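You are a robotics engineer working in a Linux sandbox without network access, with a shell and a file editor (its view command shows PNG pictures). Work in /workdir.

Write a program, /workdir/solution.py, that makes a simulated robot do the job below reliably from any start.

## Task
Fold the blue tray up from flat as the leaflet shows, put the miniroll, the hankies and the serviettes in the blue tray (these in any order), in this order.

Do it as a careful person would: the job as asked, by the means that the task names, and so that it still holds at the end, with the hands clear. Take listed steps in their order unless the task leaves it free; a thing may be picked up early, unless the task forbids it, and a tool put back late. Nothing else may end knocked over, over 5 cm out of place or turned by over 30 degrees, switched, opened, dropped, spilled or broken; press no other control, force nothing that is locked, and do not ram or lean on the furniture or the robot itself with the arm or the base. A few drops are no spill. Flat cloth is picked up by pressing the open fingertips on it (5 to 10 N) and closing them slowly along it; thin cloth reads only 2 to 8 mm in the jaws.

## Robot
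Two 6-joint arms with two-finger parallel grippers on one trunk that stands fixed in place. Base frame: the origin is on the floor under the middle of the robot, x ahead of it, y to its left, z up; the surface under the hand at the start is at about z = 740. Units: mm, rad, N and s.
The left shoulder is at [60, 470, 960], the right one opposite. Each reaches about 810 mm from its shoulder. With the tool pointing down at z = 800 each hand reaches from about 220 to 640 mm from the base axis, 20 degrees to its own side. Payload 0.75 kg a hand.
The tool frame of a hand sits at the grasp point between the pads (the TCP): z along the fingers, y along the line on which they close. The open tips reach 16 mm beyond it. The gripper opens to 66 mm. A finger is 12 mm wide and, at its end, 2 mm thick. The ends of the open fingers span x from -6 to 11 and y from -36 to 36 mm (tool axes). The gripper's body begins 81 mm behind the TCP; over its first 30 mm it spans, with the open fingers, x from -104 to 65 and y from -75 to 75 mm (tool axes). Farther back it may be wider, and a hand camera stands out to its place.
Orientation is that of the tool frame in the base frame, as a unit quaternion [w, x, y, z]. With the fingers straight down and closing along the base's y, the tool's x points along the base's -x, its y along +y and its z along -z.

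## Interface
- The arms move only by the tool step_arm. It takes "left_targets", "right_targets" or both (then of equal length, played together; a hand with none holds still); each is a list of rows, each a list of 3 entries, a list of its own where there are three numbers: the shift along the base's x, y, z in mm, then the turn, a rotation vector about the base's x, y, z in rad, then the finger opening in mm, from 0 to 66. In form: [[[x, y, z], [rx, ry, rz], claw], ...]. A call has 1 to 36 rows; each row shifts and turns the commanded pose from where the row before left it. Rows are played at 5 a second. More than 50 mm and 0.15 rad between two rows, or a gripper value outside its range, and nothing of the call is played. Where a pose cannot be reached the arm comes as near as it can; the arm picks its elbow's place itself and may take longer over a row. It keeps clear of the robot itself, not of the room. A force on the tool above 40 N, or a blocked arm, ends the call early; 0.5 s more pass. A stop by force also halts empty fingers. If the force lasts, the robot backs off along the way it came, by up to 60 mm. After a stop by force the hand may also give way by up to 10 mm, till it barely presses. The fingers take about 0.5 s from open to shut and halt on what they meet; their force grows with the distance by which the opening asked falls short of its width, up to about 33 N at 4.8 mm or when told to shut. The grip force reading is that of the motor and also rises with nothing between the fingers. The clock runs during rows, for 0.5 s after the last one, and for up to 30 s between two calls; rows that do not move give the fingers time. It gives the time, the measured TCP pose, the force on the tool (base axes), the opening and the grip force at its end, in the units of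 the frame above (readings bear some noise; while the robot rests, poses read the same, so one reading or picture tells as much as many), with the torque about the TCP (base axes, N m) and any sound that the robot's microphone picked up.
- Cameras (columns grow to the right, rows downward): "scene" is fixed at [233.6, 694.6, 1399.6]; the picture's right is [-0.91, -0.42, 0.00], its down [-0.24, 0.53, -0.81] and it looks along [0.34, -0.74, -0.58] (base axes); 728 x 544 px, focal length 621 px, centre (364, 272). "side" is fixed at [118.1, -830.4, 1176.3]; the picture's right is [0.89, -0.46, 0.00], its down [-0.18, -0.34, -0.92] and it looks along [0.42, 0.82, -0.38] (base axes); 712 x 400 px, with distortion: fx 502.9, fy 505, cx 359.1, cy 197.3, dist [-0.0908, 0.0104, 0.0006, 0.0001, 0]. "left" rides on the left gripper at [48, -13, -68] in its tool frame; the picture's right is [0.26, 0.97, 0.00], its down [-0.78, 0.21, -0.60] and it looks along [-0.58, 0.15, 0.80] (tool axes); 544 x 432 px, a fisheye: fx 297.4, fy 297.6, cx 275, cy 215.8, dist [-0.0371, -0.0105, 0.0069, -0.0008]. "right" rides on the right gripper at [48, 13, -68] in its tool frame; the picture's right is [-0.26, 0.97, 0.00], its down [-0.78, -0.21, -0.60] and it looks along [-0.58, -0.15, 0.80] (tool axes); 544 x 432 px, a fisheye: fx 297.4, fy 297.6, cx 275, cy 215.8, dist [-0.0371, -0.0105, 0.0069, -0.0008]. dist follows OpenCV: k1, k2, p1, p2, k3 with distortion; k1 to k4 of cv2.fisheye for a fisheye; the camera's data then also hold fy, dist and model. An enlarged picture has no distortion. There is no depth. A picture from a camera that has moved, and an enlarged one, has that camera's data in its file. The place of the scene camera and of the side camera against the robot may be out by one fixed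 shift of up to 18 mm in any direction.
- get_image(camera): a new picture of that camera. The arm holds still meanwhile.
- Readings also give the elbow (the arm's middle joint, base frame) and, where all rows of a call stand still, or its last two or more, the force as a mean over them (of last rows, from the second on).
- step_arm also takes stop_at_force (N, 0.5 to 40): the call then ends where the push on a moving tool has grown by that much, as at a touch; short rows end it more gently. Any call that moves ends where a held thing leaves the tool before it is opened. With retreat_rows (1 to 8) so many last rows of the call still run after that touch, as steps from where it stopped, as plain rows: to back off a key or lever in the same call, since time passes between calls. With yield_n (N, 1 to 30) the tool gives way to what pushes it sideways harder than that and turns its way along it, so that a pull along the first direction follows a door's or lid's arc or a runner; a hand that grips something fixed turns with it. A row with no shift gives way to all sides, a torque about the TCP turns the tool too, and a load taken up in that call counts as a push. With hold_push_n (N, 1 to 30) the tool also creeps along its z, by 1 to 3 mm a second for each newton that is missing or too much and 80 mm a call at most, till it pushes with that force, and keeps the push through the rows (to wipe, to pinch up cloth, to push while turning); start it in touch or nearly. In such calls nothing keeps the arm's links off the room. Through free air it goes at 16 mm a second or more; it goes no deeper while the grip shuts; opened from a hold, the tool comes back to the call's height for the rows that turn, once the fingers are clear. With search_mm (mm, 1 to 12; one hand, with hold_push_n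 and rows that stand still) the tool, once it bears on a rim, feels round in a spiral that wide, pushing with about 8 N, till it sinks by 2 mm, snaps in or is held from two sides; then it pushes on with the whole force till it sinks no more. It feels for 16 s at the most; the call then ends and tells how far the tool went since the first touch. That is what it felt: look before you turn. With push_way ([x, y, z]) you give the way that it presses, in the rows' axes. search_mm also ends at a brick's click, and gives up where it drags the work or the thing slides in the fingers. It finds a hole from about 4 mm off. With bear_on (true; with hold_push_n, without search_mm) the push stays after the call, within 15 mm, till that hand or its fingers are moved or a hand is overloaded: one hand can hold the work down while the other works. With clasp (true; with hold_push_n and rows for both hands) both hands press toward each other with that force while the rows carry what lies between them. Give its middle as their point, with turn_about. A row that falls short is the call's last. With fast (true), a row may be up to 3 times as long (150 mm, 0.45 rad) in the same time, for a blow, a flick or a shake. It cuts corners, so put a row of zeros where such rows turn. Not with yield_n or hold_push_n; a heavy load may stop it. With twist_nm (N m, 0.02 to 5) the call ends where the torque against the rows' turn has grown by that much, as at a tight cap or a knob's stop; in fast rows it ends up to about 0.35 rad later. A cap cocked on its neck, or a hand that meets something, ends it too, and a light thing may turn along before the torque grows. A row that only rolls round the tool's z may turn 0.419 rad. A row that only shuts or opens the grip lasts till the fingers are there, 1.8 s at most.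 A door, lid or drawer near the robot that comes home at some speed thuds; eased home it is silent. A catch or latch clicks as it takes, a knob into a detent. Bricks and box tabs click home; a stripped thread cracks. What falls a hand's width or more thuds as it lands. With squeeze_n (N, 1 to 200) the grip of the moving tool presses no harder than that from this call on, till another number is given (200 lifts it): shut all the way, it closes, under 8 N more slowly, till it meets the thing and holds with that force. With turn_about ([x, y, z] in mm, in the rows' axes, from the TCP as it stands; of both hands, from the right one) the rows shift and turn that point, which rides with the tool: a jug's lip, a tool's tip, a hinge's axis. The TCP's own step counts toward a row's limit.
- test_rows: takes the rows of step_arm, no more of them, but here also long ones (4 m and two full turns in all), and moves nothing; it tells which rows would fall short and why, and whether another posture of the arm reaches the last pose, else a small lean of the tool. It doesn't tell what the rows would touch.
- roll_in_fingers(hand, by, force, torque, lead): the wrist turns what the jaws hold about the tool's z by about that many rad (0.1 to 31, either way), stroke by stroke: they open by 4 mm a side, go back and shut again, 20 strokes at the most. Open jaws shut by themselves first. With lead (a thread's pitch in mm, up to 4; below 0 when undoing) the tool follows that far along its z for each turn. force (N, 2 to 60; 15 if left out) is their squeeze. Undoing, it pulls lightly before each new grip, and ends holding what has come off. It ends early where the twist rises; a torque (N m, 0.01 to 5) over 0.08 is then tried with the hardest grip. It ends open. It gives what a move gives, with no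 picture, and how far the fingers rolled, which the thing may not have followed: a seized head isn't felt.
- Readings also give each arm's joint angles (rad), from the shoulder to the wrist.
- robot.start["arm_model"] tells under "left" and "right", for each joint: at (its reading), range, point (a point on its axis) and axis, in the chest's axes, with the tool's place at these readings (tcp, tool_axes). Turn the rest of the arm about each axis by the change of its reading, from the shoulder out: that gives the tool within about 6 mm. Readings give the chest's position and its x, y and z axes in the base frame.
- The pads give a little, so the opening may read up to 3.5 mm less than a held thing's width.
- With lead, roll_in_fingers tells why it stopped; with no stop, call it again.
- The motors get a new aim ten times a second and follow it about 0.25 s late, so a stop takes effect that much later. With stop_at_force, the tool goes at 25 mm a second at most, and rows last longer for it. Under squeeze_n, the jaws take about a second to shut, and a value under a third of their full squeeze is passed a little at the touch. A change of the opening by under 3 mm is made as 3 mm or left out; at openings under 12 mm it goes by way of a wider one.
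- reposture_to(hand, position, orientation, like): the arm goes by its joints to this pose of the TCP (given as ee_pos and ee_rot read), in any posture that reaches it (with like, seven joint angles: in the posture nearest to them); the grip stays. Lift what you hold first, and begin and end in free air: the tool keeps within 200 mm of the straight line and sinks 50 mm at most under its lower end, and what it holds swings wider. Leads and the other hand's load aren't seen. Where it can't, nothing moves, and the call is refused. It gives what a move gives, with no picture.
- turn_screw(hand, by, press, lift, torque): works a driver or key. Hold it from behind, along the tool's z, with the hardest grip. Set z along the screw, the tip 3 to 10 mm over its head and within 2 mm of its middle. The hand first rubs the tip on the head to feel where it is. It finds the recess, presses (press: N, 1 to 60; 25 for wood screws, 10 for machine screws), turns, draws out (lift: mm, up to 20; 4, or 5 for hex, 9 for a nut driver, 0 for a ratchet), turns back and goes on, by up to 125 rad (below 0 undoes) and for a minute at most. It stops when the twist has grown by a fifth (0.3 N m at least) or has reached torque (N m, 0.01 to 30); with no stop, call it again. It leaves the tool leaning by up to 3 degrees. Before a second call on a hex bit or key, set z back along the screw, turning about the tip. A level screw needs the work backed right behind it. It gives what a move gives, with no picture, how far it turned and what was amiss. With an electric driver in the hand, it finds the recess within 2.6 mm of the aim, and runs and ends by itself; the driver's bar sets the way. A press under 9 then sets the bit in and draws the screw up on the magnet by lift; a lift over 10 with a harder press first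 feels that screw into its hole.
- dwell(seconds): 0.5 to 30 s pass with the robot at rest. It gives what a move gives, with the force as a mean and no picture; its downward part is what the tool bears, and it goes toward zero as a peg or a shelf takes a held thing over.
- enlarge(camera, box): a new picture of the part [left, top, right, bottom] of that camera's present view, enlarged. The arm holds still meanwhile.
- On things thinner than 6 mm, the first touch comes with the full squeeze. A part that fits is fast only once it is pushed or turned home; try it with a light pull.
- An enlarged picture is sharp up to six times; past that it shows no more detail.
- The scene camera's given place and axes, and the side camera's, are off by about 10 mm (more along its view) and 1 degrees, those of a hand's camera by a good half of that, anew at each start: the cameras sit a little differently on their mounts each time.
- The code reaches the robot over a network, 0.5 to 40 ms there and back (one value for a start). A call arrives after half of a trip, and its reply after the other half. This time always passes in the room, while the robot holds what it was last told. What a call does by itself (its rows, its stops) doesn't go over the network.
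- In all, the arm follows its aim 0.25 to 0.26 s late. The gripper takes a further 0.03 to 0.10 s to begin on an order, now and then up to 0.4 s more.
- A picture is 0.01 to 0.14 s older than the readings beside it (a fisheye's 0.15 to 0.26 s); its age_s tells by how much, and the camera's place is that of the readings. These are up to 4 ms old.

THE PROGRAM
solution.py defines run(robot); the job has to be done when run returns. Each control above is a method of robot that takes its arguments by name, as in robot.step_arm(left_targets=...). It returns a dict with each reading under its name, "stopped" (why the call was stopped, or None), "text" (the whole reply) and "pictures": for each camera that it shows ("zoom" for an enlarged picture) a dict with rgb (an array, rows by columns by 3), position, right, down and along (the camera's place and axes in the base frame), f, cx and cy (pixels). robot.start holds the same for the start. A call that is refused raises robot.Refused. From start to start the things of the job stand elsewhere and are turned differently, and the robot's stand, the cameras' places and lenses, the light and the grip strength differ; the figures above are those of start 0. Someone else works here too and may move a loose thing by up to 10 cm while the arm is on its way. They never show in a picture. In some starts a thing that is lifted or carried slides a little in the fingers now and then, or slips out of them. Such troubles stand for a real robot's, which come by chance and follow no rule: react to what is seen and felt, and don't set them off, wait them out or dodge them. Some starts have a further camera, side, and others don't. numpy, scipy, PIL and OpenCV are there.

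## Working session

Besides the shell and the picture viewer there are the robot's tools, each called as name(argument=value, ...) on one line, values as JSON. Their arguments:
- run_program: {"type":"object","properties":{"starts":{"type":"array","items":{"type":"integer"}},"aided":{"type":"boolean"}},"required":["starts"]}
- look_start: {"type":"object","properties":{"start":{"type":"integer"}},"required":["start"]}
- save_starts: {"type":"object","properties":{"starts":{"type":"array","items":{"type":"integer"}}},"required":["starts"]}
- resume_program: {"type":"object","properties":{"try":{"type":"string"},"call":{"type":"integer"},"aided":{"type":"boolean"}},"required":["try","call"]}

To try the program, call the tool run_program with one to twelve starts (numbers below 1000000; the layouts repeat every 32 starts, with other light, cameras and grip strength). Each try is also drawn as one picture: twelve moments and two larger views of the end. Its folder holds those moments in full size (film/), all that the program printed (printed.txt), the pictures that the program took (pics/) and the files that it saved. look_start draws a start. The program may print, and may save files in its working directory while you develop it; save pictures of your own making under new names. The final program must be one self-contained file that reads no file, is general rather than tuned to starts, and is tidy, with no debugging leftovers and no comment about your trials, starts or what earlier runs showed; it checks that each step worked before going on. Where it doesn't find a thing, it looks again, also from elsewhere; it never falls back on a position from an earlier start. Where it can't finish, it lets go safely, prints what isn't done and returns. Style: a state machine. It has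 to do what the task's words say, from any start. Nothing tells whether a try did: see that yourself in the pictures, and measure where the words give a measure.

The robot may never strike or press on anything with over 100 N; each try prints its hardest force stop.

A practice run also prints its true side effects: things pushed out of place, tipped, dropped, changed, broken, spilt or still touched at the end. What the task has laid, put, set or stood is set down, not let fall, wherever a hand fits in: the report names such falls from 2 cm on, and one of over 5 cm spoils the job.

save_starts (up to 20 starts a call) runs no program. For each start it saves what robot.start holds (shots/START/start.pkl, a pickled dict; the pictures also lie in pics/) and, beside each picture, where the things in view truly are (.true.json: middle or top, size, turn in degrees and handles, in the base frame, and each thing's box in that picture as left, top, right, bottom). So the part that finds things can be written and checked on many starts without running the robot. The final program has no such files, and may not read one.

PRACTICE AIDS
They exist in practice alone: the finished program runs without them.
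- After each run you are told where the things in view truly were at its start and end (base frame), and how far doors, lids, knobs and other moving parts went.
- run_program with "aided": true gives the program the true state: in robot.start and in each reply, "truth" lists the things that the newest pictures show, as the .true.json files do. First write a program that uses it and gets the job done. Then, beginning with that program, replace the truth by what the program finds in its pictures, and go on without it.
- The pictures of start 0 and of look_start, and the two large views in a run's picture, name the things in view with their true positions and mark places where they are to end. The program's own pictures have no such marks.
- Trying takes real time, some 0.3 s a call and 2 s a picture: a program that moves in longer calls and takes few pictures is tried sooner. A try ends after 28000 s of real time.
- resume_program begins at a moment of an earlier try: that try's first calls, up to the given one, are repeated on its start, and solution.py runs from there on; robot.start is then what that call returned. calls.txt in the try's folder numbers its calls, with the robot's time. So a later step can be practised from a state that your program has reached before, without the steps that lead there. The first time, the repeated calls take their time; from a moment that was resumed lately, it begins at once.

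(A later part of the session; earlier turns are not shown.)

```bash
cd /workdir; cat src/b_see.py
```

```text
# ---------------------------------------------------------------- pictures

CELL = 8.0
MAP = np.stack(np.meshgrid(np.arange(80, 900, CELL), np.arange(-680, 681, CELL), TABLE, indexing="ij"), -1)[:, :, 0]


def climb(state, spread, score, rounds, loyalty=0):
    """Tries each number of `state` within its spread, ever finer, and keeps the best score."""
    home = state.copy()
    for width in 0.55 ** np.arange(rounds):
        for index in np.flatnonzero(spread):
            values = state[index] + spread[index] * width * np.linspace(-1, 1, 13)
            away = abs(values - home[index]) / spread[index]
            values, scores = values[away <= 1.001], []
            for state[index] in values:
                scores.append(score())
            state[index] = values[np.argmax(scores - loyalty * away[away <= 1.001])]


class Camera:
    """A camera and how far it truly sits from its given place (shift, turn)."""

    def __init__(self, arm=None):
        self.arm = arm
        self.error = np.zeros(6)
        self.doubt = np.repeat([6, rad(0.5)] if arm else [15, rad(1.2)], 3)


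class Picture:
    """A picture sorted into colours, with the geometry to project into it."""

    def __init__(self, data, camera):
        self.data, self.camera, self.arm = data, camera, camera.arm
        u, _, v = np.linalg.svd(np.c_[data["right"], data["down"], data["along"]])
        self.given = np.array(data["position"], float), u @ v
        self.q = self.arm.read_q if self.arm else None
        self.slack = np.zeros(6)
        rgb = cv2.GaussianBlur(data["rgb"].astype(np.float32), (0, 0), 0.7)
        red, green, blue = np.moveaxis(np.log(rgb + 8), -1, 0)
        self.shape = red.shape
        self.bright = rgb.max(-1)
        self.cool, self.green = blue - red, green - (red + blue) / 2
        self.blueness = (rgb[..., 2] - rgb[..., 0]) / (rgb[..., 2] + rgb[..., 0] + 20)
        self.blue = (self.cool > 0.26) & (self.green > -0.08) & (self.green < 0.12 + 0.12 * self.cool)
        self.warm = (self.cool < -0.14) & (self.bright > 25)
        self.vote = cv2.resize(self.blue.astype(np.float32) - self.warm, None, fx=0.25, fy=0.25,
                               interpolation=cv2.INTER_AREA)
        self.place()
        self.sort_against_table(rgb[..., 1])

    def sort_against_table(self, light):
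        """Masks for wood, wrappers and labels, judged against the table's own colour."""
        pixels = self.project(MAP[20:70, 20:150])
        on_table = self.at(self.warm, pixels, False)
        tint, cast, shade, peak = (
            np.median(self.at(layer, pixels)[on_table]) if on_table.sum() > 30 else usual
            for layer, usual in ((self.cool, -0.6), (self.green, 0.04), (light, 130), (self.bright, 170)))
        cool, green, lit = self.cool - tint, self.green - cast, self.bright > 25
        self.glaring = peak > 230
        self.paint = {
            "orange": (self.bright > 60) & ((cool < -0.9) | (cool < 0.1) & (green + 0.13 * cool < -0.075)),
            "green": lit & (cool > 0.2) & (green > 0.13 + 0.12 * cool),
            "purple": lit & (self.cool > 0.1) & (green < -0.13)}
        self.wood = (lit & (self.cool < 0.6 * tint) & (abs(green + 0.13 * cool) < 0.055)
                     & ~self.paint["orange"])
        self.label = (self.cool > 0.55 * tint) & (self.cool < 0.26) & (light > shade)

    def place(self):
        """Works out where the camera truly was, from the errors as now known."""
        position, axes = self.given
        self.mount = np.eye(3)
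        if self.arm:
            read_tcp, read_R = self.arm.chain(self.q)[:2]
            tcp, self.mount, *self.joints = self.arm.chain(self.q + self.arm.offset + self.slack)
            swing = self.mount @ read_R.T
            position, axes = tcp + swing @ (position - read_tcp), swing @ axes
        self.position = position + self.mount @ self.camera.error[:3]
        self.axes = turn(self.mount @ self.camera.error[3:]) @ axes

    def project(self, points):
        data = self.data
        x, y, z = np.moveaxis((points - self.position) @ self.axes, -1, 0)
        if data.get("model") == "fisheye":
            r = np.maximum(np.hypot(x, y), 1e-9)
            angle = np.minimum(np.arctan2(r, z), 1.5)
            scale = angle * np.polyval([*data["dist"][::-1], 1], angle ** 2) / r
        else:
            scale = 1 / np.maximum(z, 1)
        return np.stack([data["cx"] + data["f"] * x * scale,
                         data["cy"] + data.get("fy", data["f"]) * y * scale], -1)

    def mm_per_pixel(self, point):
        return norm(point - self.position) / self.data["f"]

    def at(self, layer, pixels, outside=0):
        """A layer's nearest values at some pixels."""
        u, v = np.moveaxis(np.rint(pixels).astype(int), -1, 0)
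        inside = (u >= 0) & (v >= 0) & (u < self.shape[1]) & (v < self.shape[0])
        return np.where(inside, layer[v * inside, u * inside], outside)

    def cover(self, polygons, scale=1.0):
        """Mask of what the polygons (in pixels) cover."""
        mask = np.zeros(self.shape if scale == 1 else self.vote.shape, np.uint8)
        for polygon in polygons:
            corners = np.clip((polygon + 0.5) * scale - 0.5, -9000, 9000) * 16
            cv2.fillPoly(mask, [corners.astype(np.int32)], 1, shift=4)
        return mask

    def blue_edges(self, pixels, normals, reach):
        """Along each normal: how far off blue ends on something warm, and whether it does."""
        steps = np.arange(-reach - 3, reach + 3.1, 0.5)
        u, v = np.moveaxis(pixels[:, None] + normals[:, None] * steps[:, None], -1, 0)
        line = ndimage.map_coordinates(self.blueness, [v, u], order=1, cval=0)
        blue = self.at(self.blue, np.stack([u, v], -1), False)
        steps, fall = steps[6:-6], np.maximum(line[:, 4:-8] - line[:, 8:-4], 0)
        score = fall * (blue[:, :-12] & (line[:, 12:] < -0.06)) * (1 - 0.4 * abs(steps) / reach)
        weight = (fall * (abs(steps - steps[score.argmax(1), None]) <= 1.5)) ** 2
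        return weight @ steps / np.maximum(weight.sum(1), 1e-9), score.max(1) > 0.05


# ---------------------------------------------------------------- the tray

CARD = 2.8
WALL_HINGE, WALL_EDGE, EAR_HINGE = 66.5, 130.5, 105.0
END_HINGE, TOP_HINGE, INNER_HINGE, INNER_EDGE = 108.4, 171.4, 178.1, 240.6


def blank_panels():
    """name: (parent, a point on the hinge, the way away from it, corners), parents first."""
    strip = lambda a, y0, b, y1: np.array([(-a, y0), (a, y0), (b, y1), (-b, y1)])
    panels = {"base": (None, None, None, strip(WALL_HINGE, -END_HINGE, WALL_HINGE, END_HINGE))}
    for sx in (-1, 1):
        corners = strip(104.5, sx * WALL_HINGE, 104.5, sx * WALL_EDGE)[:, ::-1]
        panels["wall", sx] = "base", sx * WALL_HINGE * X, sx * X, corners
        for sy in (-1, 1):
            corners = np.array([(68.5, 104.5), (128.3, 104.5), (126.4, 143), (112.7, 167.8), (71, 167.8)])
            panels["ear", sx, sy] = ("wall", sx), sy * EAR_HINGE * Y, sy * Y, corners * (sx, sy)
    for sy in (-1, 1):
        parent = "base"
        for name, a, y0, b, y1 in (("outer", 67, END_HINGE, 67, TOP_HINGE),
                                   ("top", 66, TOP_HINGE, 65, INNER_HINGE),
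                                   ("inner", 63.7, INNER_HINGE, 62.2, INNER_EDGE)):
            panels[name, sy] = parent, sy * y0 * Y, sy * Y, strip(a, sy * y0, b, sy * y1)
            parent = name, sy
    return panels


def panel_rims(spacing=11):
    """Points round all panels: place, way along the rim, panel number, whether at a corner."""
    rows = []
    for number, (*_, corners) in enumerate(PANELS.values()):
        for a, b in zip(corners, np.roll(corners, -1, 0)):
            count = int(np.ceil(norm(b - a) / spacing))
            rows += [(np.r_[a + (b - a) * i / count, 0], np.r_[unit(b - a), 0], number, i == 0)
                     for i in range(count)]
    return [np.array(column) for column in zip(*rows)]


PANELS = blank_panels()
HINGES = list(PANELS)[1:]
RIM, RIM_WAY, RIM_PANEL, RIM_CORNER = panel_rims()
PANEL_STARTS = np.flatnonzero(np.diff(RIM_PANEL)) + 1


def hangs_on(panel, hinge):
    return panel is not None and (panel == hinge or hangs_on(PANELS[panel][0], hinge))


CARRIED = np.array([[hangs_on(panel, hinge) for hinge in HINGES] for panel in PANELS])


class Tray:
    """The tray as x, y, yaw and the angles of its twelve creases."""

    def __init__(self, x=0.0, y=0.0, yaw=0.0):
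        self.state = np.r_[x, y, yaw, np.zeros(len(HINGES))]

    def __getitem__(self, hinge):
        return float(deg(self.state[3 + HINGES.index(hinge)]))

    def __setitem__(self, hinge, degrees):
        self.state[3 + HINGES.index(hinge)] = rad(degrees)

    def moved(self, pose):
        other = Tray()
        other.state = np.r_[pose, self.state[3:]]
        return other

    @property
    def axes(self):
        return turn(Z * self.state[2])

    def at(self, x, y, z):
        """A place in the tray's axes, z above the table, in the base frame."""
        return np.r_[self.state[:2], TABLE] + self.axes @ [x, y, z]

    def local(self, point):
        return (point - self.at(0, 0, 0)) @ self.axes

    def frames(self):
        """Turn and shift of each panel, and an axis and a point for each crease."""
        frames, creases = {"base": (self.axes, self.at(0, 0, CARD / 2))}, []
        for hinge, angle in zip(HINGES, self.state[3:]):
            parent, point, away, _ = PANELS[hinge]
            R, t = frames[parent]
            axis = np.array([away[1], -away[0], 0])
            folded = R @ turn(axis * angle)
            frames[hinge] = folded, t + (R - folded) @ point
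            creases.append((R @ axis, t + R @ point))
        return [np.array(column) for column in (*zip(*frames.values()), *zip(*creases))]

    def rim(self, eye):
        """The rim points on the faces that look toward `eye`, and the rim's ways."""
        R, t = self.frames()[:2]
        facing = np.sign(np.sum((eye - t) * R[:, :, 2], 1))[:, None]
        t = t + facing * R[:, :, 2] * CARD / 2
        R = R[RIM_PANEL]
        return np.einsum("nij,nj->ni", R, RIM) + t[RIM_PANEL], np.einsum("nij,nj->ni", R, RIM_WAY)

    def overlap(self, pictures):
        """Blue less table-coloured area (mm2) that the tray would cover in the pictures."""
        total = 0.0
        for picture in pictures:
            pixels = picture.project(self.rim(picture.position)[0])
            mask = picture.cover(np.split(pixels, PANEL_STARTS), 0.25)
            total += cv2.sumElems(mask * picture.vote)[0] * (4 * picture.mm_per_pixel(self.at(0, 0, 0))) ** 2
        return total

    def silhouette(self, picture):
        """Rim points on the outline in a picture: numbers, pixels and outward normals."""
        points, ways = self.rim(picture.position)
        pixels = picture.project(points)
        mask = picture.cover(np.split(pixels, PANEL_STARTS))
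        normals = (picture.project(points + ways) - pixels)[:, ::-1] * [1, -1]
        normals /= np.maximum(np.linalg.norm(normals, axis=1), 1e-9)[:, None]
        covered = lambda away: picture.at(mask, pixels + normals * away, 2)
        normals *= np.where(covered(2.5) == 1, -1, 1)[:, None]
        gap = 6 / picture.mm_per_pixel(self.at(0, 0, 0)) + 3
        chosen = np.flatnonzero((covered(-2.5) == 1) & (covered(2.5) == 0) & (covered(gap) == 0) & ~RIM_CORNER)
        return chosen, pixels[chosen], normals[chosen]

    def match(self, picture, reach):
        """Outline points paired with the edges seen within `reach` mm of them."""
        chosen, pixels, normals = self.silhouette(picture)
        if len(chosen) == 0:
            return chosen, pixels, normals
        reach = np.clip(np.round(reach / picture.mm_per_pixel(self.at(0, 0, 0))), 3, 45)
        off, found = picture.blue_edges(pixels, normals, reach)
        return chosen[found], (pixels + normals * off[:, None])[found], normals[found]

    def agreement(self, pictures):
        """How many outline points the pictures bear out, and how many they speak against."""
        good = bad = 0
        for picture in pictures:
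            _, pixels, normals = self.silhouette(picture)
            margin = normals * (4 / picture.mm_per_pixel(self.at(0, 0, 0)) + 1)
            look = lambda layer, side: picture.at(layer, pixels + side * margin, False)
            good += np.sum(look(picture.blue, -1) & look(picture.warm, 1))
            bad += np.sum(look(picture.warm, -1) | look(picture.blue, 1))
        return good, bad


# ---------------------------------------------------------------- fitting

JOINT_DOUBT = rad([2, 1, 1, 5, 1.5, 5])
JOINT_SLACK = rad([0.3, 0.15, 0.15, 0.5, 0.4, 0.5])


def levers(points, pulls, axes, pivots):
    """Effect of small turns about some axes on residuals that grow along `pulls`."""
    return np.einsum("nkj,kj->nk", np.cross(points[:, None] - pivots, pulls[:, None]), axes)


class Fit:
    """Least squares on the tray's outline in some pictures.

    The tray's state and a little slack in the joints of each picture are always free;
    with `calibrating`, so are the errors of the arms and cameras.
    """

    def __init__(self, tray, expected, doubt, pictures, calibrating=False):
        self.tray, self.pictures = tray, pictures
        self.blocks = [(tray.state, expected, doubt)]
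        self.blocks += [(picture.slack, 0, JOINT_SLACK) for picture in pictures if picture.arm]
        self.arms = []
        if calibrating:
            cameras = list(dict.fromkeys(picture.camera for picture in pictures))
            self.arms = [camera.arm for camera in cameras if camera.arm]
            self.blocks += [(camera.error, 0, camera.doubt) for camera in cameras]
            self.blocks += [(arm.offset, 0, JOINT_DOUBT) for arm in self.arms]
        self.doubt = np.concatenate([doubt for _, _, doubt in self.blocks])

    def rows(self, *parts):
        """Jacobian rows from (block, columns) pairs; blocks that are not free drop out."""
        given = {id(block): columns for block, columns in parts}
        count = len(parts[0][1])
        return np.hstack([given.get(id(block), np.zeros((count, len(block)))) for block, _, _ in self.blocks])

    def edge_terms(self, picture, chosen, edges, normals, tolerance):
        tray, scale = self.tray, picture.mm_per_pixel(self.tray.at(0, 0, 0))
        points = tray.rim(picture.position)[0][chosen]
        miss = lambda shift: np.sum((picture.project(points + shift) - edges) * normals, 1)
        error = miss(0)
        pulls = np.stack([miss(axis) - error for axis in np.eye(3)], 1)
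        creases = levers(points, pulls, *tray.frames()[2:]) * CARRIED[RIM_PANEL[chosen]]
        parts = [(tray.state, np.c_[pulls[:, :2], levers(points, pulls, Z[None], tray.at(0, 0, 0)), creases]),
                 (picture.camera.error,
                  -np.c_[pulls @ picture.mount, levers(points, pulls, picture.mount.T, picture.position)])]
        if picture.arm:
            joints = -levers(points, pulls, *picture.joints)
            parts += [(picture.slack, joints), (picture.arm.offset, joints)]
        weight = 1 / np.hypot(0.6, 0.6 / scale) / np.hypot(1, error * scale / tolerance)
        return self.rows(*parts) * weight[:, None], error * weight

    def arm_terms(self):
        """The fingertips are never far from where they are read."""
        doubt = np.array([5, 5, 3.0])
        for arm in self.arms:
            read = np.array([400, SIDE[arm.name] * 120, TABLE])
            tcp, R, axes, pivots = arm.chain(arm.solve(read + FINGERTIP, posture(-X)) + arm.offset)
            tip = tcp + R @ FINGERTIP
            yield self.rows((arm.offset, np.cross(axes, tip - pivots).T)) / doubt[:, None], (tip - read) / doubt

    def run(self, reaches):
        """Pairs the outline with edges within ever shorter reaches (mm) and solves."""
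        for reach in reaches:
            matches = [self.tray.match(picture, reach) for picture in self.pictures]
            for tolerance in (reach / 2, reach / 4):
                terms = [self.edge_terms(picture, *match, max(tolerance, 1))
                         for picture, match in zip(self.pictures, matches)]
                J, error = map(np.concatenate, zip(*terms, *self.arm_terms()))
                J = J * self.doubt
                prior = np.concatenate([(block - mean) / doubt for block, mean, doubt in self.blocks])
                step = -np.linalg.solve(J.T @ J + np.eye(len(prior)), J.T @ error + prior) * self.doubt
                for block, _, _ in self.blocks:
                    block += step[:len(block)]
                    step = step[len(block):]
                for picture in self.pictures:
                    picture.place()


def footprint(polygons, half):
    """Raster of polygons seen from above, `half` cells to each side of the origin."""
    mask = np.zeros(2 * np.broadcast_to(half, 2) + 1, np.uint8)
    for polygon in polygons:
        corners = (polygon[:, :2] / CELL + half)[:, ::-1]
        cv2.fillPoly(mask, [np.rint(corners * 16).astype(np.int32)], 1, shift=4)
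    return mask


def find_tray(tray, pictures):
    """Puts the tray where its plan view best covers blue and is ringed by the table."""
    votes = np.zeros(MAP.shape[:2], np.float32)
    for picture in pictures:
        votes += picture.at(picture.blue * 1.0 - picture.warm, picture.project(MAP))
    best = -np.inf
    for yaw in rad(np.arange(-90, 90, 5)):
        inside = footprint(np.split(tray.moved([0, 0, yaw]).rim(Z * 1e4)[0], PANEL_STARTS), 38)
        template = 2.0 * inside - cv2.dilate(inside, np.ones((9, 9), np.uint8))
        score = cv2.filter2D(votes, -1, template, borderType=cv2.BORDER_CONSTANT)
        if score.max() > best:
            best, pose = score.max(), [*MAP.reshape(-1, 3)[score.argmax(), :2], yaw]
    tray.state[:3] = pose
```

```bash
cd /workdir; cat src/c_things.py src/d_steps.py
```

```text
# ---------------------------------------------------------------- things and table

class Thing:
    """A pack or the roll: x, y, yaw of its length, and its size as it now rests."""

    def __init__(self, name, colour, size, is_round=False):
        self.name, self.colour, self.is_round = name, colour, is_round
        a, b, c = size
        self.rests = [(a, b, c), (c, b, a)] if is_round else [(a, b, c), (a, c, b), (b, c, a)]
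        self.size = size
        self.state = np.zeros(3)
        self.known = False

    @property
    def upright(self):
        return self.size[2] > self.size[0]

    def at(self, along=0.0, height=0.0):
        return np.r_[self.state[:2], TABLE + height] + level(self.state[2]) * along

    def hull(self):
        if self.is_round:
            angles = np.arange(12) * np.pi / 6
            points = np.array([(np.cos(a), np.sin(a), end) for a in angles for end in (-1, 1)])
            points = points if self.upright else points[:, ::-1]
        else:
            points = np.array(list(itertools.product((-1, 1), repeat=3)))
        return self.at(0, self.size[2] / 2) + (points * self.size / 2) @ turn(Z * self.state[2]).T

    def discs(self):
        """Circles that cover it in plan, each as x, y, radius and height."""
        length, width, height = self.size
        offsets = np.linspace(-1, 1, 3) * (length - width) / 2
        return [(*self.at(along)[:2], width * (0.5 if self.is_round else 0.65), height) for along in offsets]

    def covered(self, picture, layers, grow=0):
        """How much (mm2) of each layer lies under its outline, grown by `grow` mm."""
        scale = picture.mm_per_pixel(self.at())
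        points = self.hull()
        points += np.sign(points - points.mean(0)) * grow
        outline = cv2.convexHull(picture.project(points).astype(np.float32))[:, 0]
        low = np.clip(outline.min(0), 0, picture.shape[::-1]).astype(int)
        high = np.clip(outline.max(0) + 2, 0, picture.shape[::-1]).astype(int)
        if (high <= low).any() or (self.at() - picture.position) @ picture.axes[:, 2] < 40:
            return np.zeros(len(layers))
        mask = np.zeros((high - low)[::-1], np.uint8)
        cv2.fillConvexPoly(mask, np.rint((outline - low) * 16).astype(np.int32), 1, shift=4)
        window = np.s_[low[1]:high[1], low[0]:high[0]]
        return np.array([np.count_nonzero(mask & layer[window]) for layer in layers]) * scale ** 2

    def overlap(self, pictures):
        return sum(self.covered(picture, (picture.paint[self.colour], picture.label, picture.wood, picture.blue))
                   @ (1, 0.5, -1, -0.4) for picture in pictures)

    def shown_in(self, picture):
        """Whether it fills its outline as it should, with the table or the tray round it."""
        layers = (picture.paint[self.colour], picture.label, picture.wood, picture.blue,
                  np.ones(picture.shape, bool))
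        paint, label, wood, _, whole = inner = self.covered(picture, layers)
        stray, _, *ground, ring = self.covered(picture, layers, 10) - inner
        return (paint > 400 and paint + label > max(0.4 * whole, 1800) and wood < 0.3 * whole
                and stray < 0.15 * ring and sum(ground) > 0.45 * ring)

    def gone_from(self, pictures):
        """Whether bare table shows where it was."""
        wood, whole = sum(self.covered(picture, (picture.wood, np.ones(picture.shape, bool))) for picture in pictures)
        return wood > max(0.33 * whole, 1500)

    def fit(self, pictures, spread):
        """Tries each way of resting near the present place, the present one favoured."""
        home, usual, found = self.state.copy(), self.size, []
        for self.size in self.rests:
            for yaw in rad([0, 60, 120]):
                self.state = home + [0, 0, yaw]
                climb(self.state, np.array([spread, spread, rad(40)]), lambda: self.overlap(pictures), 3)
                score = self.overlap(pictures)
                found.append((score + 0.2 * abs(score) * (self.size == usual), self.size, self.state))
        _, self.size, self.state = max(found, key=lambda entry: entry[0])
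        climb(self.state, np.array([12, 12, rad(15)]), lambda: self.overlap(pictures), 4)

    def find(self, pictures, table):
        """Looks for it all over the table; where no picture shows it well, nothing changes."""
        size = self.size
        found = [(-np.inf, self.state, size)]
        votes = sum(picture.at(picture.paint[self.colour], picture.project(MAP + Z * 25), False)
                    for picture in pictures)
        votes = ndimage.gaussian_filter(1.0 * votes * table.within, 3.5)
        while votes.max() > 0.03 and len(found) < 4:
            self.state, self.size = np.r_[MAP.reshape(-1, 3)[votes.argmax(), :2], 0], size
            votes[np.linalg.norm(MAP - self.at(), axis=-1) < 110] = 0
            near = [picture for picture in pictures
                    if self.covered(picture, [picture.paint[self.colour]], 40)[0] > 300]
            self.fit(near, 50)
            shown = any(self.shown_in(picture) for picture in near)
            found.append((self.overlap(near) if shown else -np.inf, self.state, self.size))
        score, self.state, self.size = max(found, key=lambda entry: entry[0])
        return score > 0


class Table:
    """Where the pictures show the table's top: its front edge, and what stands on it."""

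    def __init__(self, pictures, tray):
        middle = np.array(MAP.shape[:2]) // 2
        plan = np.split(tray.rim(Z * 1e4)[0] - MAP[tuple(middle)], PANEL_STARTS)
        self.seen = footprint(plan, middle)[:len(MAP), :MAP.shape[1]] > 0
        for picture in [picture for picture in pictures if not picture.glaring] or pictures:
            self.seen |= picture.at(picture.wood, picture.project(MAP), False)
        self.seen = ndimage.binary_opening(ndimage.binary_closing(self.seen), iterations=4)
        band = self.seen[:, abs(MAP[0, :, 1]) < 400]
        self.edge = float(np.percentile(MAP[band.argmax(0), 0, 0][band.any(0)], 60))
        self.within = (MAP[..., 0] > self.edge) & ndimage.binary_fill_holes(
            ndimage.binary_dilation(self.seen, iterations=5))

    def clutter(self, things):
        """Circles (x, y, radius, height) round the rim of whatever else stands on the table."""
        for thing in things:
            if thing.known:
                self.seen |= np.linalg.norm(MAP - thing.at(), axis=-1) < 90
        blocked = ndimage.binary_opening(~self.seen & (MAP[..., 0] > self.edge + 40), iterations=3)
        rim = blocked & ~ndimage.binary_erosion(blocked, border_value=1)
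        return [(x, y, 5, 200) for x, y in np.unique(np.round(MAP[rim][:, :2] / 20), axis=0) * 20]

    def free_spot(self, thing, others, trays, shoulder):
        """A bare spot within easy reach, far from the tray's places and near the thing."""
        away = lambda point: np.linalg.norm((MAP - point)[..., :2], axis=-1)
        room = np.min([ndimage.distance_transform_edt(self.seen) * CELL - 70, MAP[..., 0] - self.edge - 75,
                       540 - away(shoulder), away(shoulder) - 280, *(away(other.at()) - 135 for other in others)], 0)
        apart = np.min([away(tray.at(0, y, 0)) for tray in trays for y in (-200, 0, 200)], 0)
        score = 10 * np.minimum(room, 0) + np.minimum(apart, 240) - 0.2 * away(thing.at())
        return MAP.reshape(-1, 3)[score.argmax()]


# ---------------------------------------------------------------- steps, in the tray's axes

class Step:
    """A piece of work at the tray.

    `legs` are (mm a row, waypoints) for the `point` of the working hand, `holds` the poses
    in which hands press on the card, and `pressed` further spots that need the table under them.
    """

    def __init__(self, kind, part=None, hand=None, legs=(), holds=None, point=FINGERTIP, pressed=()):
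        self.kind, self.part, self.hand, self.legs, self.point = kind, part, hand, legs, point
        self.holds = holds or {}
        self.poses = [(hand, tip + R @ (FINGERTIP - point), R, jaws)
                      for _, path in legs for tip, R, jaws, *_ in path]
        self.poses += [(name, *pose) for name, pose in self.holds.items()]
        self.pressed = np.array([*pressed, *(tip for tip, _, _ in self.holds.values())]).reshape(-1, 3)


def hold(sy, x, y, lean, jaws):
    """The hand of side `sy` standing on flat card, leaning toward its own side."""
    tip = np.array([x, sy * y, CARD + 6 * np.sin(rad(lean))])
    return {HAND_AT[sy]: (tip, posture(-sy * Y, lean), jaws)}


def hold_inside(sy):
    return hold(sy, 0, 42, 22, 56)


def drag_step(tray, leans):
    holds = {}
    for sy, lean in leans.items():
        holds |= hold(sy, 0, 140, lean, 0) if tray["outer", sy] < 8 else hold_inside(sy)
    return Step("drag", holds=holds)


def crease_step(hinge, sy):
    """One fingertip on the table at a flat flap's edge, the other on its crease; then a roll."""
    outward = PANELS[hinge][2]
    if hinge[0] == "wall":
        edge, upright = outward * WALL_EDGE + sy * 85 * Y, posture(-sy * Y)
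    else:
        edge, upright = outward * INNER_EDGE, posture(-X)
    way = np.sign(upright[:, 1] @ outward)
    outer, inner = np.array([-4, way * 33, 16]), np.array([-4, -way * 33, 16])
    rolled = lambda angle: turn(np.cross(outward, Z) * rad(angle)) @ upright
    path = [(edge + 6 * outward, rolled(-5), 66)]
    path += [(edge - 66 * outward + rolled(angle) @ (outer - inner), rolled(angle), 66) for angle in (0, 20, 40)]
    step = Step("crease", hinge, HAND_AT[sy], [(2, path)], hold(-sy, 0, 78, 22, 24), outer, [edge + 10 * outward])
    step.edge, step.outward, step.rolled, step.pivot = edge, outward, rolled, inner
    return step


def wall_step(sx, sy, start, top):
    """The outer finger hooks a creased long wall and sweeps it over to `top` degrees and back."""
    def waypoint(radius, angle, tilt=0, share=0.0, inward=0.0, down=0.0, off=0.0):
        along = np.array([sx * np.cos(rad(angle)), 0, np.sin(rad(angle))])
        across = np.array([-sx * along[2], 0, sx * along[0]])
        tip = np.array([sx * WALL_HINGE, sy * 68, CARD / 2]) + along * radius - across * off
        push = across * share * (23.4 + 1.56 * angle) / radius - along * inward - Z * down
        return tip, posture(-sy * Y, 16, sx * sy * tilt), 66, push

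    if start < 45:
        rim, R = waypoint(64, start, 10)[:2]
        rim[2] = max(rim[2] - 13.4, 2)
        low = deg(np.arcsin(rim[2] / 60))
        entry = (rim + sx * 8 * X, R, 66, NO_PUSH)
        hook = [(rim - sx * 5 * X, R, 66, NO_PUSH), (rim - sx * 5 * X, R, 66, waypoint(64, start, inward=2.5)[3]),
                waypoint(59, low + 10, 10, 0.6, 2.5), waypoint(56, max(35, low + 15), 10, 0.9, 2),
                waypoint(51, 50, 5, 1, 1)]
    else:
        entry = waypoint(50, start - 16)
        hook = [waypoint(50, start, off=3)]
    sweep = [waypoint(50, angle, 0, min(1, (angle - start) / 45), off=3)
             for angle in (65, 80, 95, 110, 125, 136) if angle > start + 8]
    over = [waypoint(52, top, 0, 1, down=0.3 * (top - 136), off=3)]
    back = [waypoint(52, angle, 0, share, off=3) for angle, share in ((135, 0.6), (115, 0.3), (100, 0.1), (85, 0))]
    legs = [(4, [entry]), (4, hook), (8, sweep), (3, over), (14, back + [waypoint(57, 72)])]
    return Step("wall", ("wall", sx), HAND_AT[sy], legs, hold(-sy, -sx * 28, 60, 14, 24),
                np.array([0, -sx * sy * 33, 16]))


def ear_step(sx, sy, wall, start):
    """The jaws take an ear by its top edge and turn it in well past square, then back."""
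    def waypoint(angle, jaws, lift=0, wall=89):
        up = np.array([sx * np.cos(rad(wall)), 0, np.sin(rad(wall))])
        away = sy * Y * np.cos(rad(angle)) + np.array([-sx * up[2], 0, sx * up[0]]) * np.sin(rad(angle))
        tip = np.array([sx * WALL_HINGE, sy * EAR_HINGE, CARD / 2]) + up * (46 + lift) + away * 36
        return tip, np.c_[sx * away, np.cross(-up, sx * away), -up], jaws, NO_PUSH

    first = max(start, -12)
    seen = waypoint(start, 44, wall=wall)[0], *waypoint(first, 44)[1:]
    legs = [(12, [seen]), (12, [waypoint(first, 44), waypoint(first, 0)]),
            (12, [waypoint(angle, 0) for angle in np.linspace(first, 166, int((166 - first) / 8) + 2)]),
            (12, [waypoint(angle, 0) for angle in np.linspace(158, 90, 10)]
             + [waypoint(90, 24), waypoint(90, 24), waypoint(90, 24, 35)])]
    return Step("ear", ("ear", sx, sy), HAND_AT[sy], legs, hold_inside(-sy))


def end_step(sy, outer, top, inner):
    """Raises an end flap, bends its top over the ears and brings the inner wall down inside.

    The flap's present angles tell where the work begins.
    """
    def flap(outer, top, inner, along, off):
        """Place (Y, z) off the inner wall's under face, and the way that pushes it over."""
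        a, b, c = (np.array([np.cos(angle), np.sin(angle)]) for angle in rad(np.cumsum([outer, top, inner])))
        over = np.array([-c[1], c[0]])
        return (np.array([END_HINGE, CARD / 2]) + (TOP_HINGE - END_HINGE) * a + (INNER_HINGE - TOP_HINGE) * b
                + along * c - off * over), over

    def waypoint(finger, place, tilt, jaws=66, push=(0, 0)):
        """`finger` is 1 for the outer fingertip, -1 for the inner one, 0 for their middle."""
        y, z = place + finger * jaws / 2 * np.array([-np.cos(rad(tilt)), np.sin(rad(tilt))])
        return np.array([0, sy * y, z]), posture(-X, 0, -sy * tilt), jaws, np.array([0, sy * push[0], push[1]])

    def on_flap(finger, angles, along, tilt, force=0, off=2.5, jaws=66):
        place, over = flap(*angles, along, off)
        return waypoint(finger, place, tilt, jaws, force * over)

    pad = 14 * np.array([np.sin(rad(17)), np.cos(rad(17))])
    rim = flap(outer, top, inner, 62, 3)[0]
    root = on_flap(1, (40, 0, 17), 15, 18, off=14)
    lift = [
        (5, [waypoint(1, (rim[0] + 11, max(rim[1] - 14, 3)), 12)]),
        (5, [waypoint(1, (rim[0] - 1, max(rim[1] - 14, 3)), 12)]
         + [waypoint(1, flap(*angles, 62, 3)[0] - pad, 12) for angles in ((2, 6, 20), (6, 9, 25), (15, 11, 31))
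            if flap(*angles, 62, 3)[0][1] > rim[1]]),
        (12, [on_flap(1, (angle, 11, 31 + angle / 13), 48, 12) for angle in (22, 35, 50, 65, 78, 90)]),
        (16, [on_flap(1, angles, 48, tilt) for *angles, tilt in
              ((75, 6, 28, 14), (60, 3, 22, 16), (45, 0, 17, 18), (38, 0, 14, 18))] + [root])]
    bend = [
        (8, [on_flap(1, angles, 15, tilt, force) for *angles, tilt, force in
             ((48, 1, 18, 18, 0), (62, 3, 20, 14, 1), (76, 5, 23, 10, 1), (90, 10, 28, 6, 3))]),
        (3, [on_flap(1, (90, 30, 32), 15, 5, 4), on_flap(1, (90, 50, 35), 15, 4, 4)]),
        (3, [on_flap(1, (90, 70, 38), 15, 2, 4), on_flap(1, (90, 88, 42), 15, 0, 4)]),
        (12, [on_flap(1, (88, 70, 35), 15, 0), on_flap(1, (70, 62, 30), 18, 0, off=12), waypoint(1, (112, 120), 0)])]
    tuck = [
        (16, [waypoint(-1, (132, 120), 0), on_flap(-1, (48, 52, 26), 46, 0, off=12)]),
        (8, [on_flap(-1, angles, 46, 0, force) for *angles, force in
             ((50, 54, 27, 0), (65, 58, 31, 1), (80, 64, 35, 1), (90, 72, 40, 1))]),
        (6, [on_flap(-1, (90, 80, 45), 45, 0, 1, jaws=56), on_flap(-1, (90, 85, 55), 45, 0, 1, jaws=44)]),
        (4, [on_flap(-1, (90, 85, 70), 46, 0, 1, jaws=34)]),
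        (3, [waypoint(0, (103, 21), 0, 0)] * 2)]
    if outer < 22:
        legs = lift + bend + tuck
    elif top < 30:
        legs = [(12, [waypoint(1, (max(rim[0], 180) + 16, 50), 18)]), (10, [root])] + bend + tuck
    else:
        legs = [(12, [waypoint(-1, (max(rim[0], 120) + 14, 120), 0)])] + tuck
    return Step("end", ("inner", sy), HAND_AT[sy], legs, hold_inside(-sy))


def pack_step(thing, sy, slots):
    """Stands for setting a thing down at these places along the tray."""
    back = unit(sy * Y - X) if thing.upright else -X
    path = [(np.array([0, y, grip_height(thing) + CARD]), posture(back, -12), 60) for y in slots]
    return Step("pack", thing.name, HAND_AT[sy], [(2, path)])


def grip_height(thing):
    """Height of the fingertips above a held thing's underside."""
    return thing.size[2] * 0.36 if thing.is_round and not thing.upright else max(thing.size[2] - 18, 8)


# ---------------------------------------------------------------- where the tray should lie

STANCES = np.array(list(itertools.product(range(290, 541, 10), range(-170, 171, 10), rad(range(-50, 51, 5)))))
STAND_FRONT, STAND_TOP = 192, 105
LOW, TALL, HALF = 50, 112, 62


def hand_points(jaws):
    """Points on the fingers, the rail and the cameras, from the fingertips in tool axes."""
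    fingers = [(x * min(6 + 0.3 * up, 27), y * (jaws / 2 + 2 + min(0.27 * up, 25)), -up)
               for up in range(0, 97, 16) for x in (-1, 1) for y in (-1, 0, 1)]
    boxes = (((-20, 20), 77, (-96, -119)), ((45, 65), 25, (-94, -116)), ((-120, -95, -70), 45, (-118, -158)))
    return np.array(fingers + [point for xs, half, zs in boxes
                               for point in itertools.product(xs, np.linspace(-half, half, 5), zs)])


def placed(points, poses):
    """x and y in the base frame of points in the tray's axes, a row for each pose."""
    x, y, yaw = poses.T[..., None]
    return (x + np.cos(yaw) * points[:, 0] - np.sin(yaw) * points[:, 1],
            y + np.sin(yaw) * points[:, 0] + np.cos(yaw) * points[:, 1])


class Room:
    """Tells how much room (mm) a step has with the tray at some poses."""

    def __init__(self, tray, table, things):
        self.tray, self.edge, self.things = tray, table.edge, things
        self.clutter = np.array([disc for disc in table.clutter(things) if abs(disc[1]) < 560] + [(0, 0, 0, 0)])
        self.plan = footprint(np.split(tray.moved([0, 0, 0]).rim(Z * 1e4)[0], PANEL_STARTS), HALF)

    def reach(self, step, poses):
        room = np.full(len(poses), np.inf)
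        for hand, tip, R, _ in step.poses:
            wrist = tip - R[:, 2] * WRIST_TO_TIP
            x, y = placed(wrist[None], poses)
            span = np.c_[x, y, np.full(len(poses), TABLE + wrist[2])] - SHOULDER[hand]
            room = np.minimum(room, REACH - np.linalg.norm(span, axis=1))
        return room

    def sweep(self, step):
        """The hands' points, and maps of the distance from them and the card, for low and tall things."""
        cloud = np.concatenate([tip + hand_points(jaws) @ R.T for _, tip, R, jaws in step.poses])
        maps = []
        for height in (LOW, TALL):
            mask = self.plan.copy()
            mask[tuple(np.rint(cloud[cloud[:, 2] < height, :2] / CELL + HALF).astype(int).T)] = 1
            maps.append(ndimage.distance_transform_edt(mask == 0) * CELL)
        return cloud, np.array(maps)

    @staticmethod
    def gap(maps, discs, poses):
        discs = np.asarray(discs)
        x, y, yaw = poses.T[..., None]
        x, y = discs[:, 0] - x, discs[:, 1] - y
        i, j = (np.clip(np.rint(along / CELL) + HALF, 0, 2 * HALF).astype(int)
                for along in (np.cos(yaw) * x + np.sin(yaw) * y, np.cos(yaw) * y - np.sin(yaw) * x))
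        return (maps[1 * (discs[:, 3] > LOW - 10), i, j] - discs[:, 2]).min(1) - 5

    def judge(self, step, poses):
        """Rows of room: the first as to all that is fixed, then one for each loose thing."""
        cloud, maps = self.sweep(step)
        low = cv2.convexHull(cloud[cloud[:, 2] < STAND_TOP, :2].astype(np.float32))[:, 0]
        corners = PANELS["base"][3] * (1 if step.kind == "pack" else 0.7)
        fixed = [self.reach(step, poses), self.gap(maps, self.clutter, poses),
                 placed(low, poses)[0].min(1) - STAND_FRONT,
                 placed(np.r_[step.pressed[:, :2], corners], poses)[0].min(1) - self.edge - 6]
        return np.array([np.min(fixed, 0)] + [self.gap(maps, thing.discs(), poses) for thing in self.things])

    def here(self, step):
        return self.judge(step, self.tray.state[None, :3])[:, 0]

    def drag(self):
        """The hands' poses for dragging, leaning no more than their reach asks."""
        leans = {}
        for sy in (-1, 1):
            for leans[sy] in (12, 22, 32):
                if self.reach(drag_step(self.tray, {sy: leans[sy]}), self.tray.state[None, :3])[0] > 5:
                    break
        return drag_step(self.tray, leans)

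    def choose(self, phases):
        """The best pose for the steps to come, its room, and the things that are in its way.

        A phase lists jobs that may be done in any order; a job lists steps of which one will do.
        """
        now, drag = self.tray.state[:3], self.drag()
        maps = self.sweep(drag)[1]
        way = self.judge(drag, STANCES)
        for part in (0, 0.35, 0.7):
            poses = now + part * (STANCES - now)
            gaps = [self.gap(maps, discs, poses) for discs in [self.clutter] + [t.discs() for t in self.things]]
            gaps[0] += 1000 * (part == 0)
            way = np.minimum(way, np.array(gaps) + 10)
        judged = [[np.array([self.judge(step, STANCES) for step in job]) for job in phase] for phase in phases]
        best = None
        for cleared in itertools.product((False, True), repeat=len(self.things)):
            rows = np.flatnonzero([True, *np.logical_not(cleared)])
            rooms = [np.array([job[:, rows].min(1).max(0) for job in phase]) for phase in judged]
            first = np.minimum(rooms[0].max(0), way[rows].min(0))
            score = 30 * np.minimum(first, 8) - 200 * sum(cleared)
            score -= 0.05 * np.linalg.norm((STANCES - now) * [1, 1, 150], axis=1)
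            open_on = np.ones(len(STANCES))
            for room in rooms:
                score += open_on * (8 * (room > 8) + 0.25 * np.clip(room, 0, 25)).sum(0)
                open_on *= (room > 5).all(0)
            index = score.argmax()
            if best is None or score[index] > best[0]:
                best = score[index], STANCES[index], first[index], list(itertools.compress(self.things, cleared))
        return best[1:]
```

```bash
cd /workdir; cat src/e_hands.py; cat dev/wrap.py; cat dev/b.sh
```

```text
# ---------------------------------------------------------------- hand skills

SAFE = 135.0
LANDING = (12, 7, 4.5, 2, -0.5, -3)


class Hands:
    """What the hands can do, given where the tray is believed to be."""

    def __init__(self, robot, tray):
        self.body = Body(robot)
        self.arms, self.go, self.tray = self.body.arms, self.body.go, tray
        self.pressing = {}

    def based(self, tip, R, jaws, push=NO_PUSH):
        """A waypoint in the tray's axes, in the base frame."""
        return self.tray.at(*tip), self.tray.axes @ R, jaws, self.tray.axes @ push

    def follow(self, step, legs, **options):
        self.arms[step.hand].work_with(step.point)
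        for speed, path in legs:
            self.go({step.hand: [self.based(*waypoint) for waypoint in path]}, speed, 0.145, **options)

    def rise(self, hands):
        """Eases off whatever the hands press on and lifts them straight up."""
        paths = {}
        for hand in hands:
            arm = self.arms[hand]
            arm.work_with(FINGERTIP)
            if arm.tip[2] < TABLE + SAFE - 1:
                here = arm.tip + arm.lag() * [0.7, 0.7, 0] if hand in self.pressing else arm.tip
                paths[hand] = [(here, None, None, NO_PUSH), (here + Z * 14,),
                               (arm.reachable(np.r_[here[:2], TABLE + SAFE], arm.R),)]
            self.pressing.pop(hand, None)
        if paths:
            self.go(paths, rest=1)

    def travel(self, goals):
        """Takes the hands over everything to above their goals (fingertips, axes, jaws)."""
        self.rise(goals)
        self.go({hand: [(self.arms[hand].reachable(np.r_[tip[:2], max(tip[2], TABLE + SAFE)], R), R, jaws)]
                 for hand, (tip, R, jaws, *_) in goals.items()}, 40, rest=2, free=True)

    def press(self, holds, force):
        """Lands the hands on the card and leaves them pressing."""
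        poses = {hand: self.based(*pose) for hand, pose in holds.items()}
        self.go({hand: [(np.r_[tip[:2], self.arms[hand].tip[2] - 10], R), (tip + Z * 26,)]
                 for hand, (tip, R, *_) in poses.items()}, free=True)
        self.go({hand: [(tip + Z * height,) for height in LANDING] + [(tip - Z * 5, None, None, -Z * force)]
                 for hand, (tip, *_) in poses.items()})
        self.pressing |= {hand: pose[0] for hand, pose in holds.items()}

    def descend(self, step):
        """Brings the working hand down to just above the step's first waypoint."""
        arm = self.arms[step.hand]
        arm.work_with(step.point)
        tip, R, jaws, _ = self.based(*step.legs[0][1][0])
        self.go({step.hand: [(np.r_[tip[:2], max(arm.tip[2] - 10, tip[2] + 25)], R, jaws), (tip + Z * 25,)]},
                free=True)
        self.go({step.hand: [(tip + Z * 8,)]}, 9, free=True)

    def drag(self, holds, goal):
        """Slides the tray to `goal` under the fingertips and notes where they got it."""
        change = goal - self.tray.state[:3]
        count = int((norm(change[:2]) + 140 * abs(change[2])) / 7) + 1
        stages = [self.tray.moved(goal - change * part / count) for part in range(count)][::-1]
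        self.go({hand: [(None, None, None, unit(stages[-1].at(*tip) - self.tray.at(*tip)) * 3 - Z * 6)]
                 + [(tray.at(*tip) - Z * 5, tray.axes @ R) for tray in stages]
                 for hand, (tip, R, _) in holds.items()})
        left, right = (self.arms[hand].where() for hand in SIDE)
        self.tray.state[2] = np.arctan2((right - left)[0], (left - right)[1])
        middle = self.tray.at(*np.mean([tip for tip, *_ in holds.values()], 0))
        self.tray.state[:2] += ((left + right) / 2 - middle)[:2]

    def crease(self, step, squeeze, force):
        """Pinches a flat flap between its edge and its crease and rolls it up to break the crease."""
        arm = self.arms[step.hand]
        edge, inward = self.tray.at(*step.edge), -self.tray.axes @ step.outward
        rolled = lambda angle: self.tray.axes @ step.rolled(angle)
        move = lambda *waypoint, **options: self.go({step.hand: [waypoint]}, **options)

        move(edge - 6 * inward - Z * 2, speed=2)
        for _ in range(4):
            if arm.lag()[2] > 1.5:
                break
            move(arm.tip - Z * 1.5)
        floor = arm.where()[2]
        move(arm.tip + 7 * inward, speed=2.5)
        for _ in range(5):
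            before = arm.where()
            move(arm.tip + 2.5 * inward - Z * max(before[2] - floor, 0))
            past = (arm.where() - edge) @ inward
            if past > 2 or past > -3 and (arm.where() - before) @ inward < 0.8:
                break

        angle, heights = -5, []
        move(None, None, None, -Z * force)
        for _ in range(12):
            angle += 1.2 if (arm.where(step.pivot) - arm.where())[2] > 5 else 0.6
            move(None, rolled(angle))
            heights.append(arm.where()[2])
            if len(heights) > 1 and (arm.torque @ np.cross(Z, inward) < -0.05 or heights[-1] > heights[0] + 0.5):
                break

        arm.work_with(step.pivot)
        move(None, None, 45, squeeze_n=squeeze)
        move(None, rolled(angle + 2), None, 3 * inward - Z * force, rate=0.02)
        for angle in (20, 40):
            move(None, rolled(angle), rate=0.08)
            if arm.width < 50:
                break
        move(None, None, 66, NO_PUSH, squeeze_n=200)
        self.go({step.hand: [(arm.tip + Z * 20,), (arm.tip + Z * 60, rolled(0))]}, 12)

    def raise_wall(self, step):
        """Holds the wall overfolded for a while, so that it springs back to upright."""
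        self.follow(step, step.legs[:-1])
        self.body.dwell(8)
        self.follow(step, step.legs[-1:])

    def fold_ear(self, step):
        """Tells whether the ear stayed in the jaws."""
        self.follow(step, step.legs[:-1])
        self.body.dwell(4)
        held = 0.5 < self.arms[step.hand].width < 9
        self.follow(step, step.legs[-1:])
        return held

    def close_end(self, step):
        """Pinches the end's two walls together, then slides down them till the tabs click."""
        arm, clicks = self.arms[step.hand], self.body.clicks
        self.follow(step, step.legs)
        tip = self.tray.at(0, step.part[1] * 105, 21)
        for squeeze, depth in ((12, 0), (4, 0), (4, 5), (8, 10), (4, 4), (4, 11)):
            if self.body.clicks >= clicks + 2:
                break
            self.go({step.hand: [(tip - Z * depth,)]}, 2, rest=1 if depth else 2, squeeze_n=squeeze)
        self.go({step.hand: [(None,), (None,)]}, squeeze_n=3)
        self.go({step.hand: [(None, None, min(arm.width + 6, 66)), (None,), (None, None, 24), (None, None, 36)]},
                squeeze_n=200)
        return self.body.clicks > clicks

    def take(self, hand, tip, R, width):
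        """Closes on a thing from above and tells whether something of its width is held."""
        arm = self.arms[hand]
        self.go({hand: [(arm.reachable(tip - R[:, 2] * 45, R, REACH + 10), R)]}, 30, free=True)
        self.go({hand: [(tip,)]}, 10)
        if arm.lag()[2] > 9:
            return False
        self.go({hand: [(None, None, 0), (None,), (None,)]}, squeeze_n=15)
        self.body.carrying = abs(arm.width - width + 2) < 7
        return self.body.carrying

    def carry(self, hand, path, speed, **options):
        """Moves a held thing; a grip that has closed on nothing counts as a jolt."""
        arm = self.arms[hand]
        width = arm.width
        self.go({hand: path}, speed, 0.1, **options)
        if arm.width < width - 12:
            raise Jolt("the thing slipped out")

    def let_go(self, hand, gap=8):
        arm = self.arms[hand]
        self.body.carrying = False
        self.go({hand: [(None, None, min(max(arm.width + gap, 14), 66), NO_PUSH), (None,)]}, squeeze_n=200)

    def pull(self, hand, tip, R, shift):
        """Slides a thing along the table with the closed fingertips on its top."""
        arm = self.arms[hand]
        self.go({hand: [(arm.reachable(tip + Z * 26, R, REACH + 10), R, 0)]}, 30, free=True)
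        self.go({hand: [(tip + Z * height,) for height in LANDING] + [(tip - Z * 6, None, None, -Z * 3)]})
        self.pressing[hand] = tip
        self.go({hand: [(arm.tip + shift,)]}, 8)
        self.rise([hand])


# ======== development wrapper
import pickle, base64, traceback, time as _time, sys as _sys
np.set_printoptions(precision=1, suppress=True, linewidth=250, floatmode='fixed', sign=' ')
RESUME = None
STOP_AT = None
_NAMES = {('wall', -1): 'front wall', ('wall', 1): 'back wall'}
for _sy, _s in ((1, 'left'), (-1, 'right')):
    _NAMES |= {('ear', -1, _sy): _s + ' front ear', ('ear', 1, _sy): _s + ' back ear', ('outer', _sy): _s + ' outer wall', ('top', _sy): _s + ' wall top', ('inner', _sy): _s + ' inner wall'}
class Spy:
    def __init__(s, robot):
        s.r = robot; s.start = robot.start; s.Refused = robot.Refused; s.n = 0; s.T = {}; s.t = 0; s.job = None; s.fresh = set(); s.f = open('log.txt', 'w', buffering=1); s.note(robot.start); s.npic = 0
    def log(s, *a): print(*a, file=s.f)
    def note(s, r):
        s.t = r.get('t', s.t); s.fresh = set()
        for t in r.get('truth') or []: s.T[t['name']] = t; s.fresh.add(t['name'])
        extra = [l for l in r.get('text', '').split('\n') if l and not l.startswith(('left_', 'right_', 't:', 'chest', 'left joints', 'right joints', 'stops so far'))]
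        if extra and 'left_ee_pos' in r and s.n: s.log('     !!', ' | '.join(extra)[:300])
        return r
    def step_arm(s, **k): s.n += 1; return s.note(s.r.step_arm(**k))
    def dwell(s, **k): s.n += 1; return s.note(s.r.dwell(**k))
    def get_image(s, **k): s.n += 1; s.npic += 1; return s.note(s.r.get_image(**k))
    def angles(s, belief=None):
        o = ''
        for h, n in _NAMES.items():
            t = s.T.get('blue tray ' + n); a = t['now'] if t else 0; b = belief[h] if belief else 0
            if abs(a) > 1.5 or abs(b) > 1.5: o += ' ' + ''.join(x[0] for x in n.split()) + '=%.0f' % a + ('/%.0f' % b if belief else '')
        return o
def run(robot):
    spy = Spy(robot)
    if RESUME:
        job = Job.__new__(Job); spy.n, spy.T, d = pickle.loads(base64.b64decode(RESUME)); job.__dict__ = d
        job.robot = job.hands.body.robot = spy; job.hands.go = job.hands.body.go; job.survey = job.decide; job.hands.body.take(robot.start) if 'left_ee_pos' in robot.start else 0
    else: job = Job(spy)
    body = job.hands.body; go0 = body.go; w0 = _time.time()
    def go(paths, *a, **k):
        try: go0(paths, *a, **k)
        finally:
            f = _sys._getframe(1)
            while f.f_code.co_name in ('<lambda>', 'follow', 'carry'): f = f.f_back
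            A = job.tray.axes; o = '   %3d t%.0f %s' % (spy.n, spy.t, f.f_code.co_name)
            for h in paths:
                m = job.arms[h]; o += ' %s%s lag%s r%.1f F%s q%.1f w%.1f' % (h[0], job.tray.local(m.where()), m.lag() @ A, deg(norm(turn_of(m.axes() @ m.R.T))), np.round(m.force @ A).astype(int), norm(m.torque), m.width)
            spy.log(o + (spy.angles() if f.f_code.co_name in ('crease', 'raise_wall', 'fold_ear', 'close_end') else ''))
    job.hands.go = go
    def report():
        t = spy.T.get('blue tray'); s = job.tray.state; o = '  SEE tray %s' % (s[:3] * [1, 1, 57.3])
        if t: o += ' err %s' % np.r_[s[:2] - t['centre'][:2], wrapped(deg(s[2]) - t['yaw'] - 90, 180)]
        o += spy.angles(job.tray)
        if job.pictures: o += ' agree %s' % [tuple(map(int, job.tray.agreement([p]))) for p in job.pictures[:3]]
        for k in job.things:
            t = spy.T.get(k.name); o += ' | %s%s' % (k.name[0], '' if k.known else '?') + ('%s' % np.round(k.state[:2] - t['centre'][:2]).astype(int) if t else '%s' % np.round(k.state[:2])) + ('' if k.size == k.rests[0] else 'R')
        spy.log(o)
    look0 = job.look; nlook = [0]
    def look(*a, **k):
        before = job.tray.state.copy(); th = [(t.state.copy(), t.size, t.known) for t in job.things]
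        try: look0(*a, **k)
        finally:
            report(); pickle.dump((before, a, k, job.tray.state.copy(), dict(spy.T), [(p.data, p.camera, p.q) for p in job.pictures], th), open('look_%03d.pkl' % spy.n, 'wb'))
    job.look = look
    enter0 = job.enter
    def enter(state):
        name = state.__name__; st = job.step
        spy.log('%d t%.0f w%.0f STATE %s' % (spy.n, spy.t, _time.time() - w0, name), (st.kind, st.part, st.hand) if st and name == 'approach' else '', job.goal * [1, 1, 57.3] if name == 'drag' else '', job.thing.name if name == 'fetch' else '')
        if name == 'decide':
            d = {k: v for k, v in job.__dict__.items() if k not in ('robot', 'look', 'enter', 'survey')}; d['pictures'] = []; d['step'] = Step(st.kind, st.part, st.hand) if st else None
            body.robot = None; job.hands.go = None
            open('ck_%03d.txt' % spy.n, 'w').write(base64.b64encode(pickle.dumps((spy.n, spy.T, d))).decode()); body.robot = spy; job.hands.go = go
        if STOP_AT and STOP_AT(job, name, spy): raise GiveUp('development stop')
        nxt = enter0(state)
        if name == 'survey':
            report()
            for h, m in job.arms.items(): spy.log('  cal', h, deg(m.offset), job.cameras[h].error[:3])
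            spy.log('  edge', job.table and job.table.edge)
        if name == 'fetch': report()
        return nxt
    job.enter = enter
    try: job.run()
    except Exception: spy.log(traceback.format_exc()); print(traceback.format_exc()[-900:])
    print('t', spy.t, 'calls', spy.n, 'pics', spy.npic, {k: v for k, v in job.tries.items() if v > 1})
#!/bin/bash
# b.sh final | b.sh [STOP_AT lambda] [checkpoint file]
cd /workdir; cat src/*.py > solution.py
if [ "$1" != final ]; then
  cat dev/wrap.py >> solution.py
  [ -n "$1" ] && echo "STOP_AT = lambda job, name, spy: $1" >> solution.py
  [ -n "$2" ] && echo "RESUME = '$(cat $2)'" >> solution.py
fi
python3 -c "import ast;ast.parse(open('solution.py').read())" && wc -l solution.py
```

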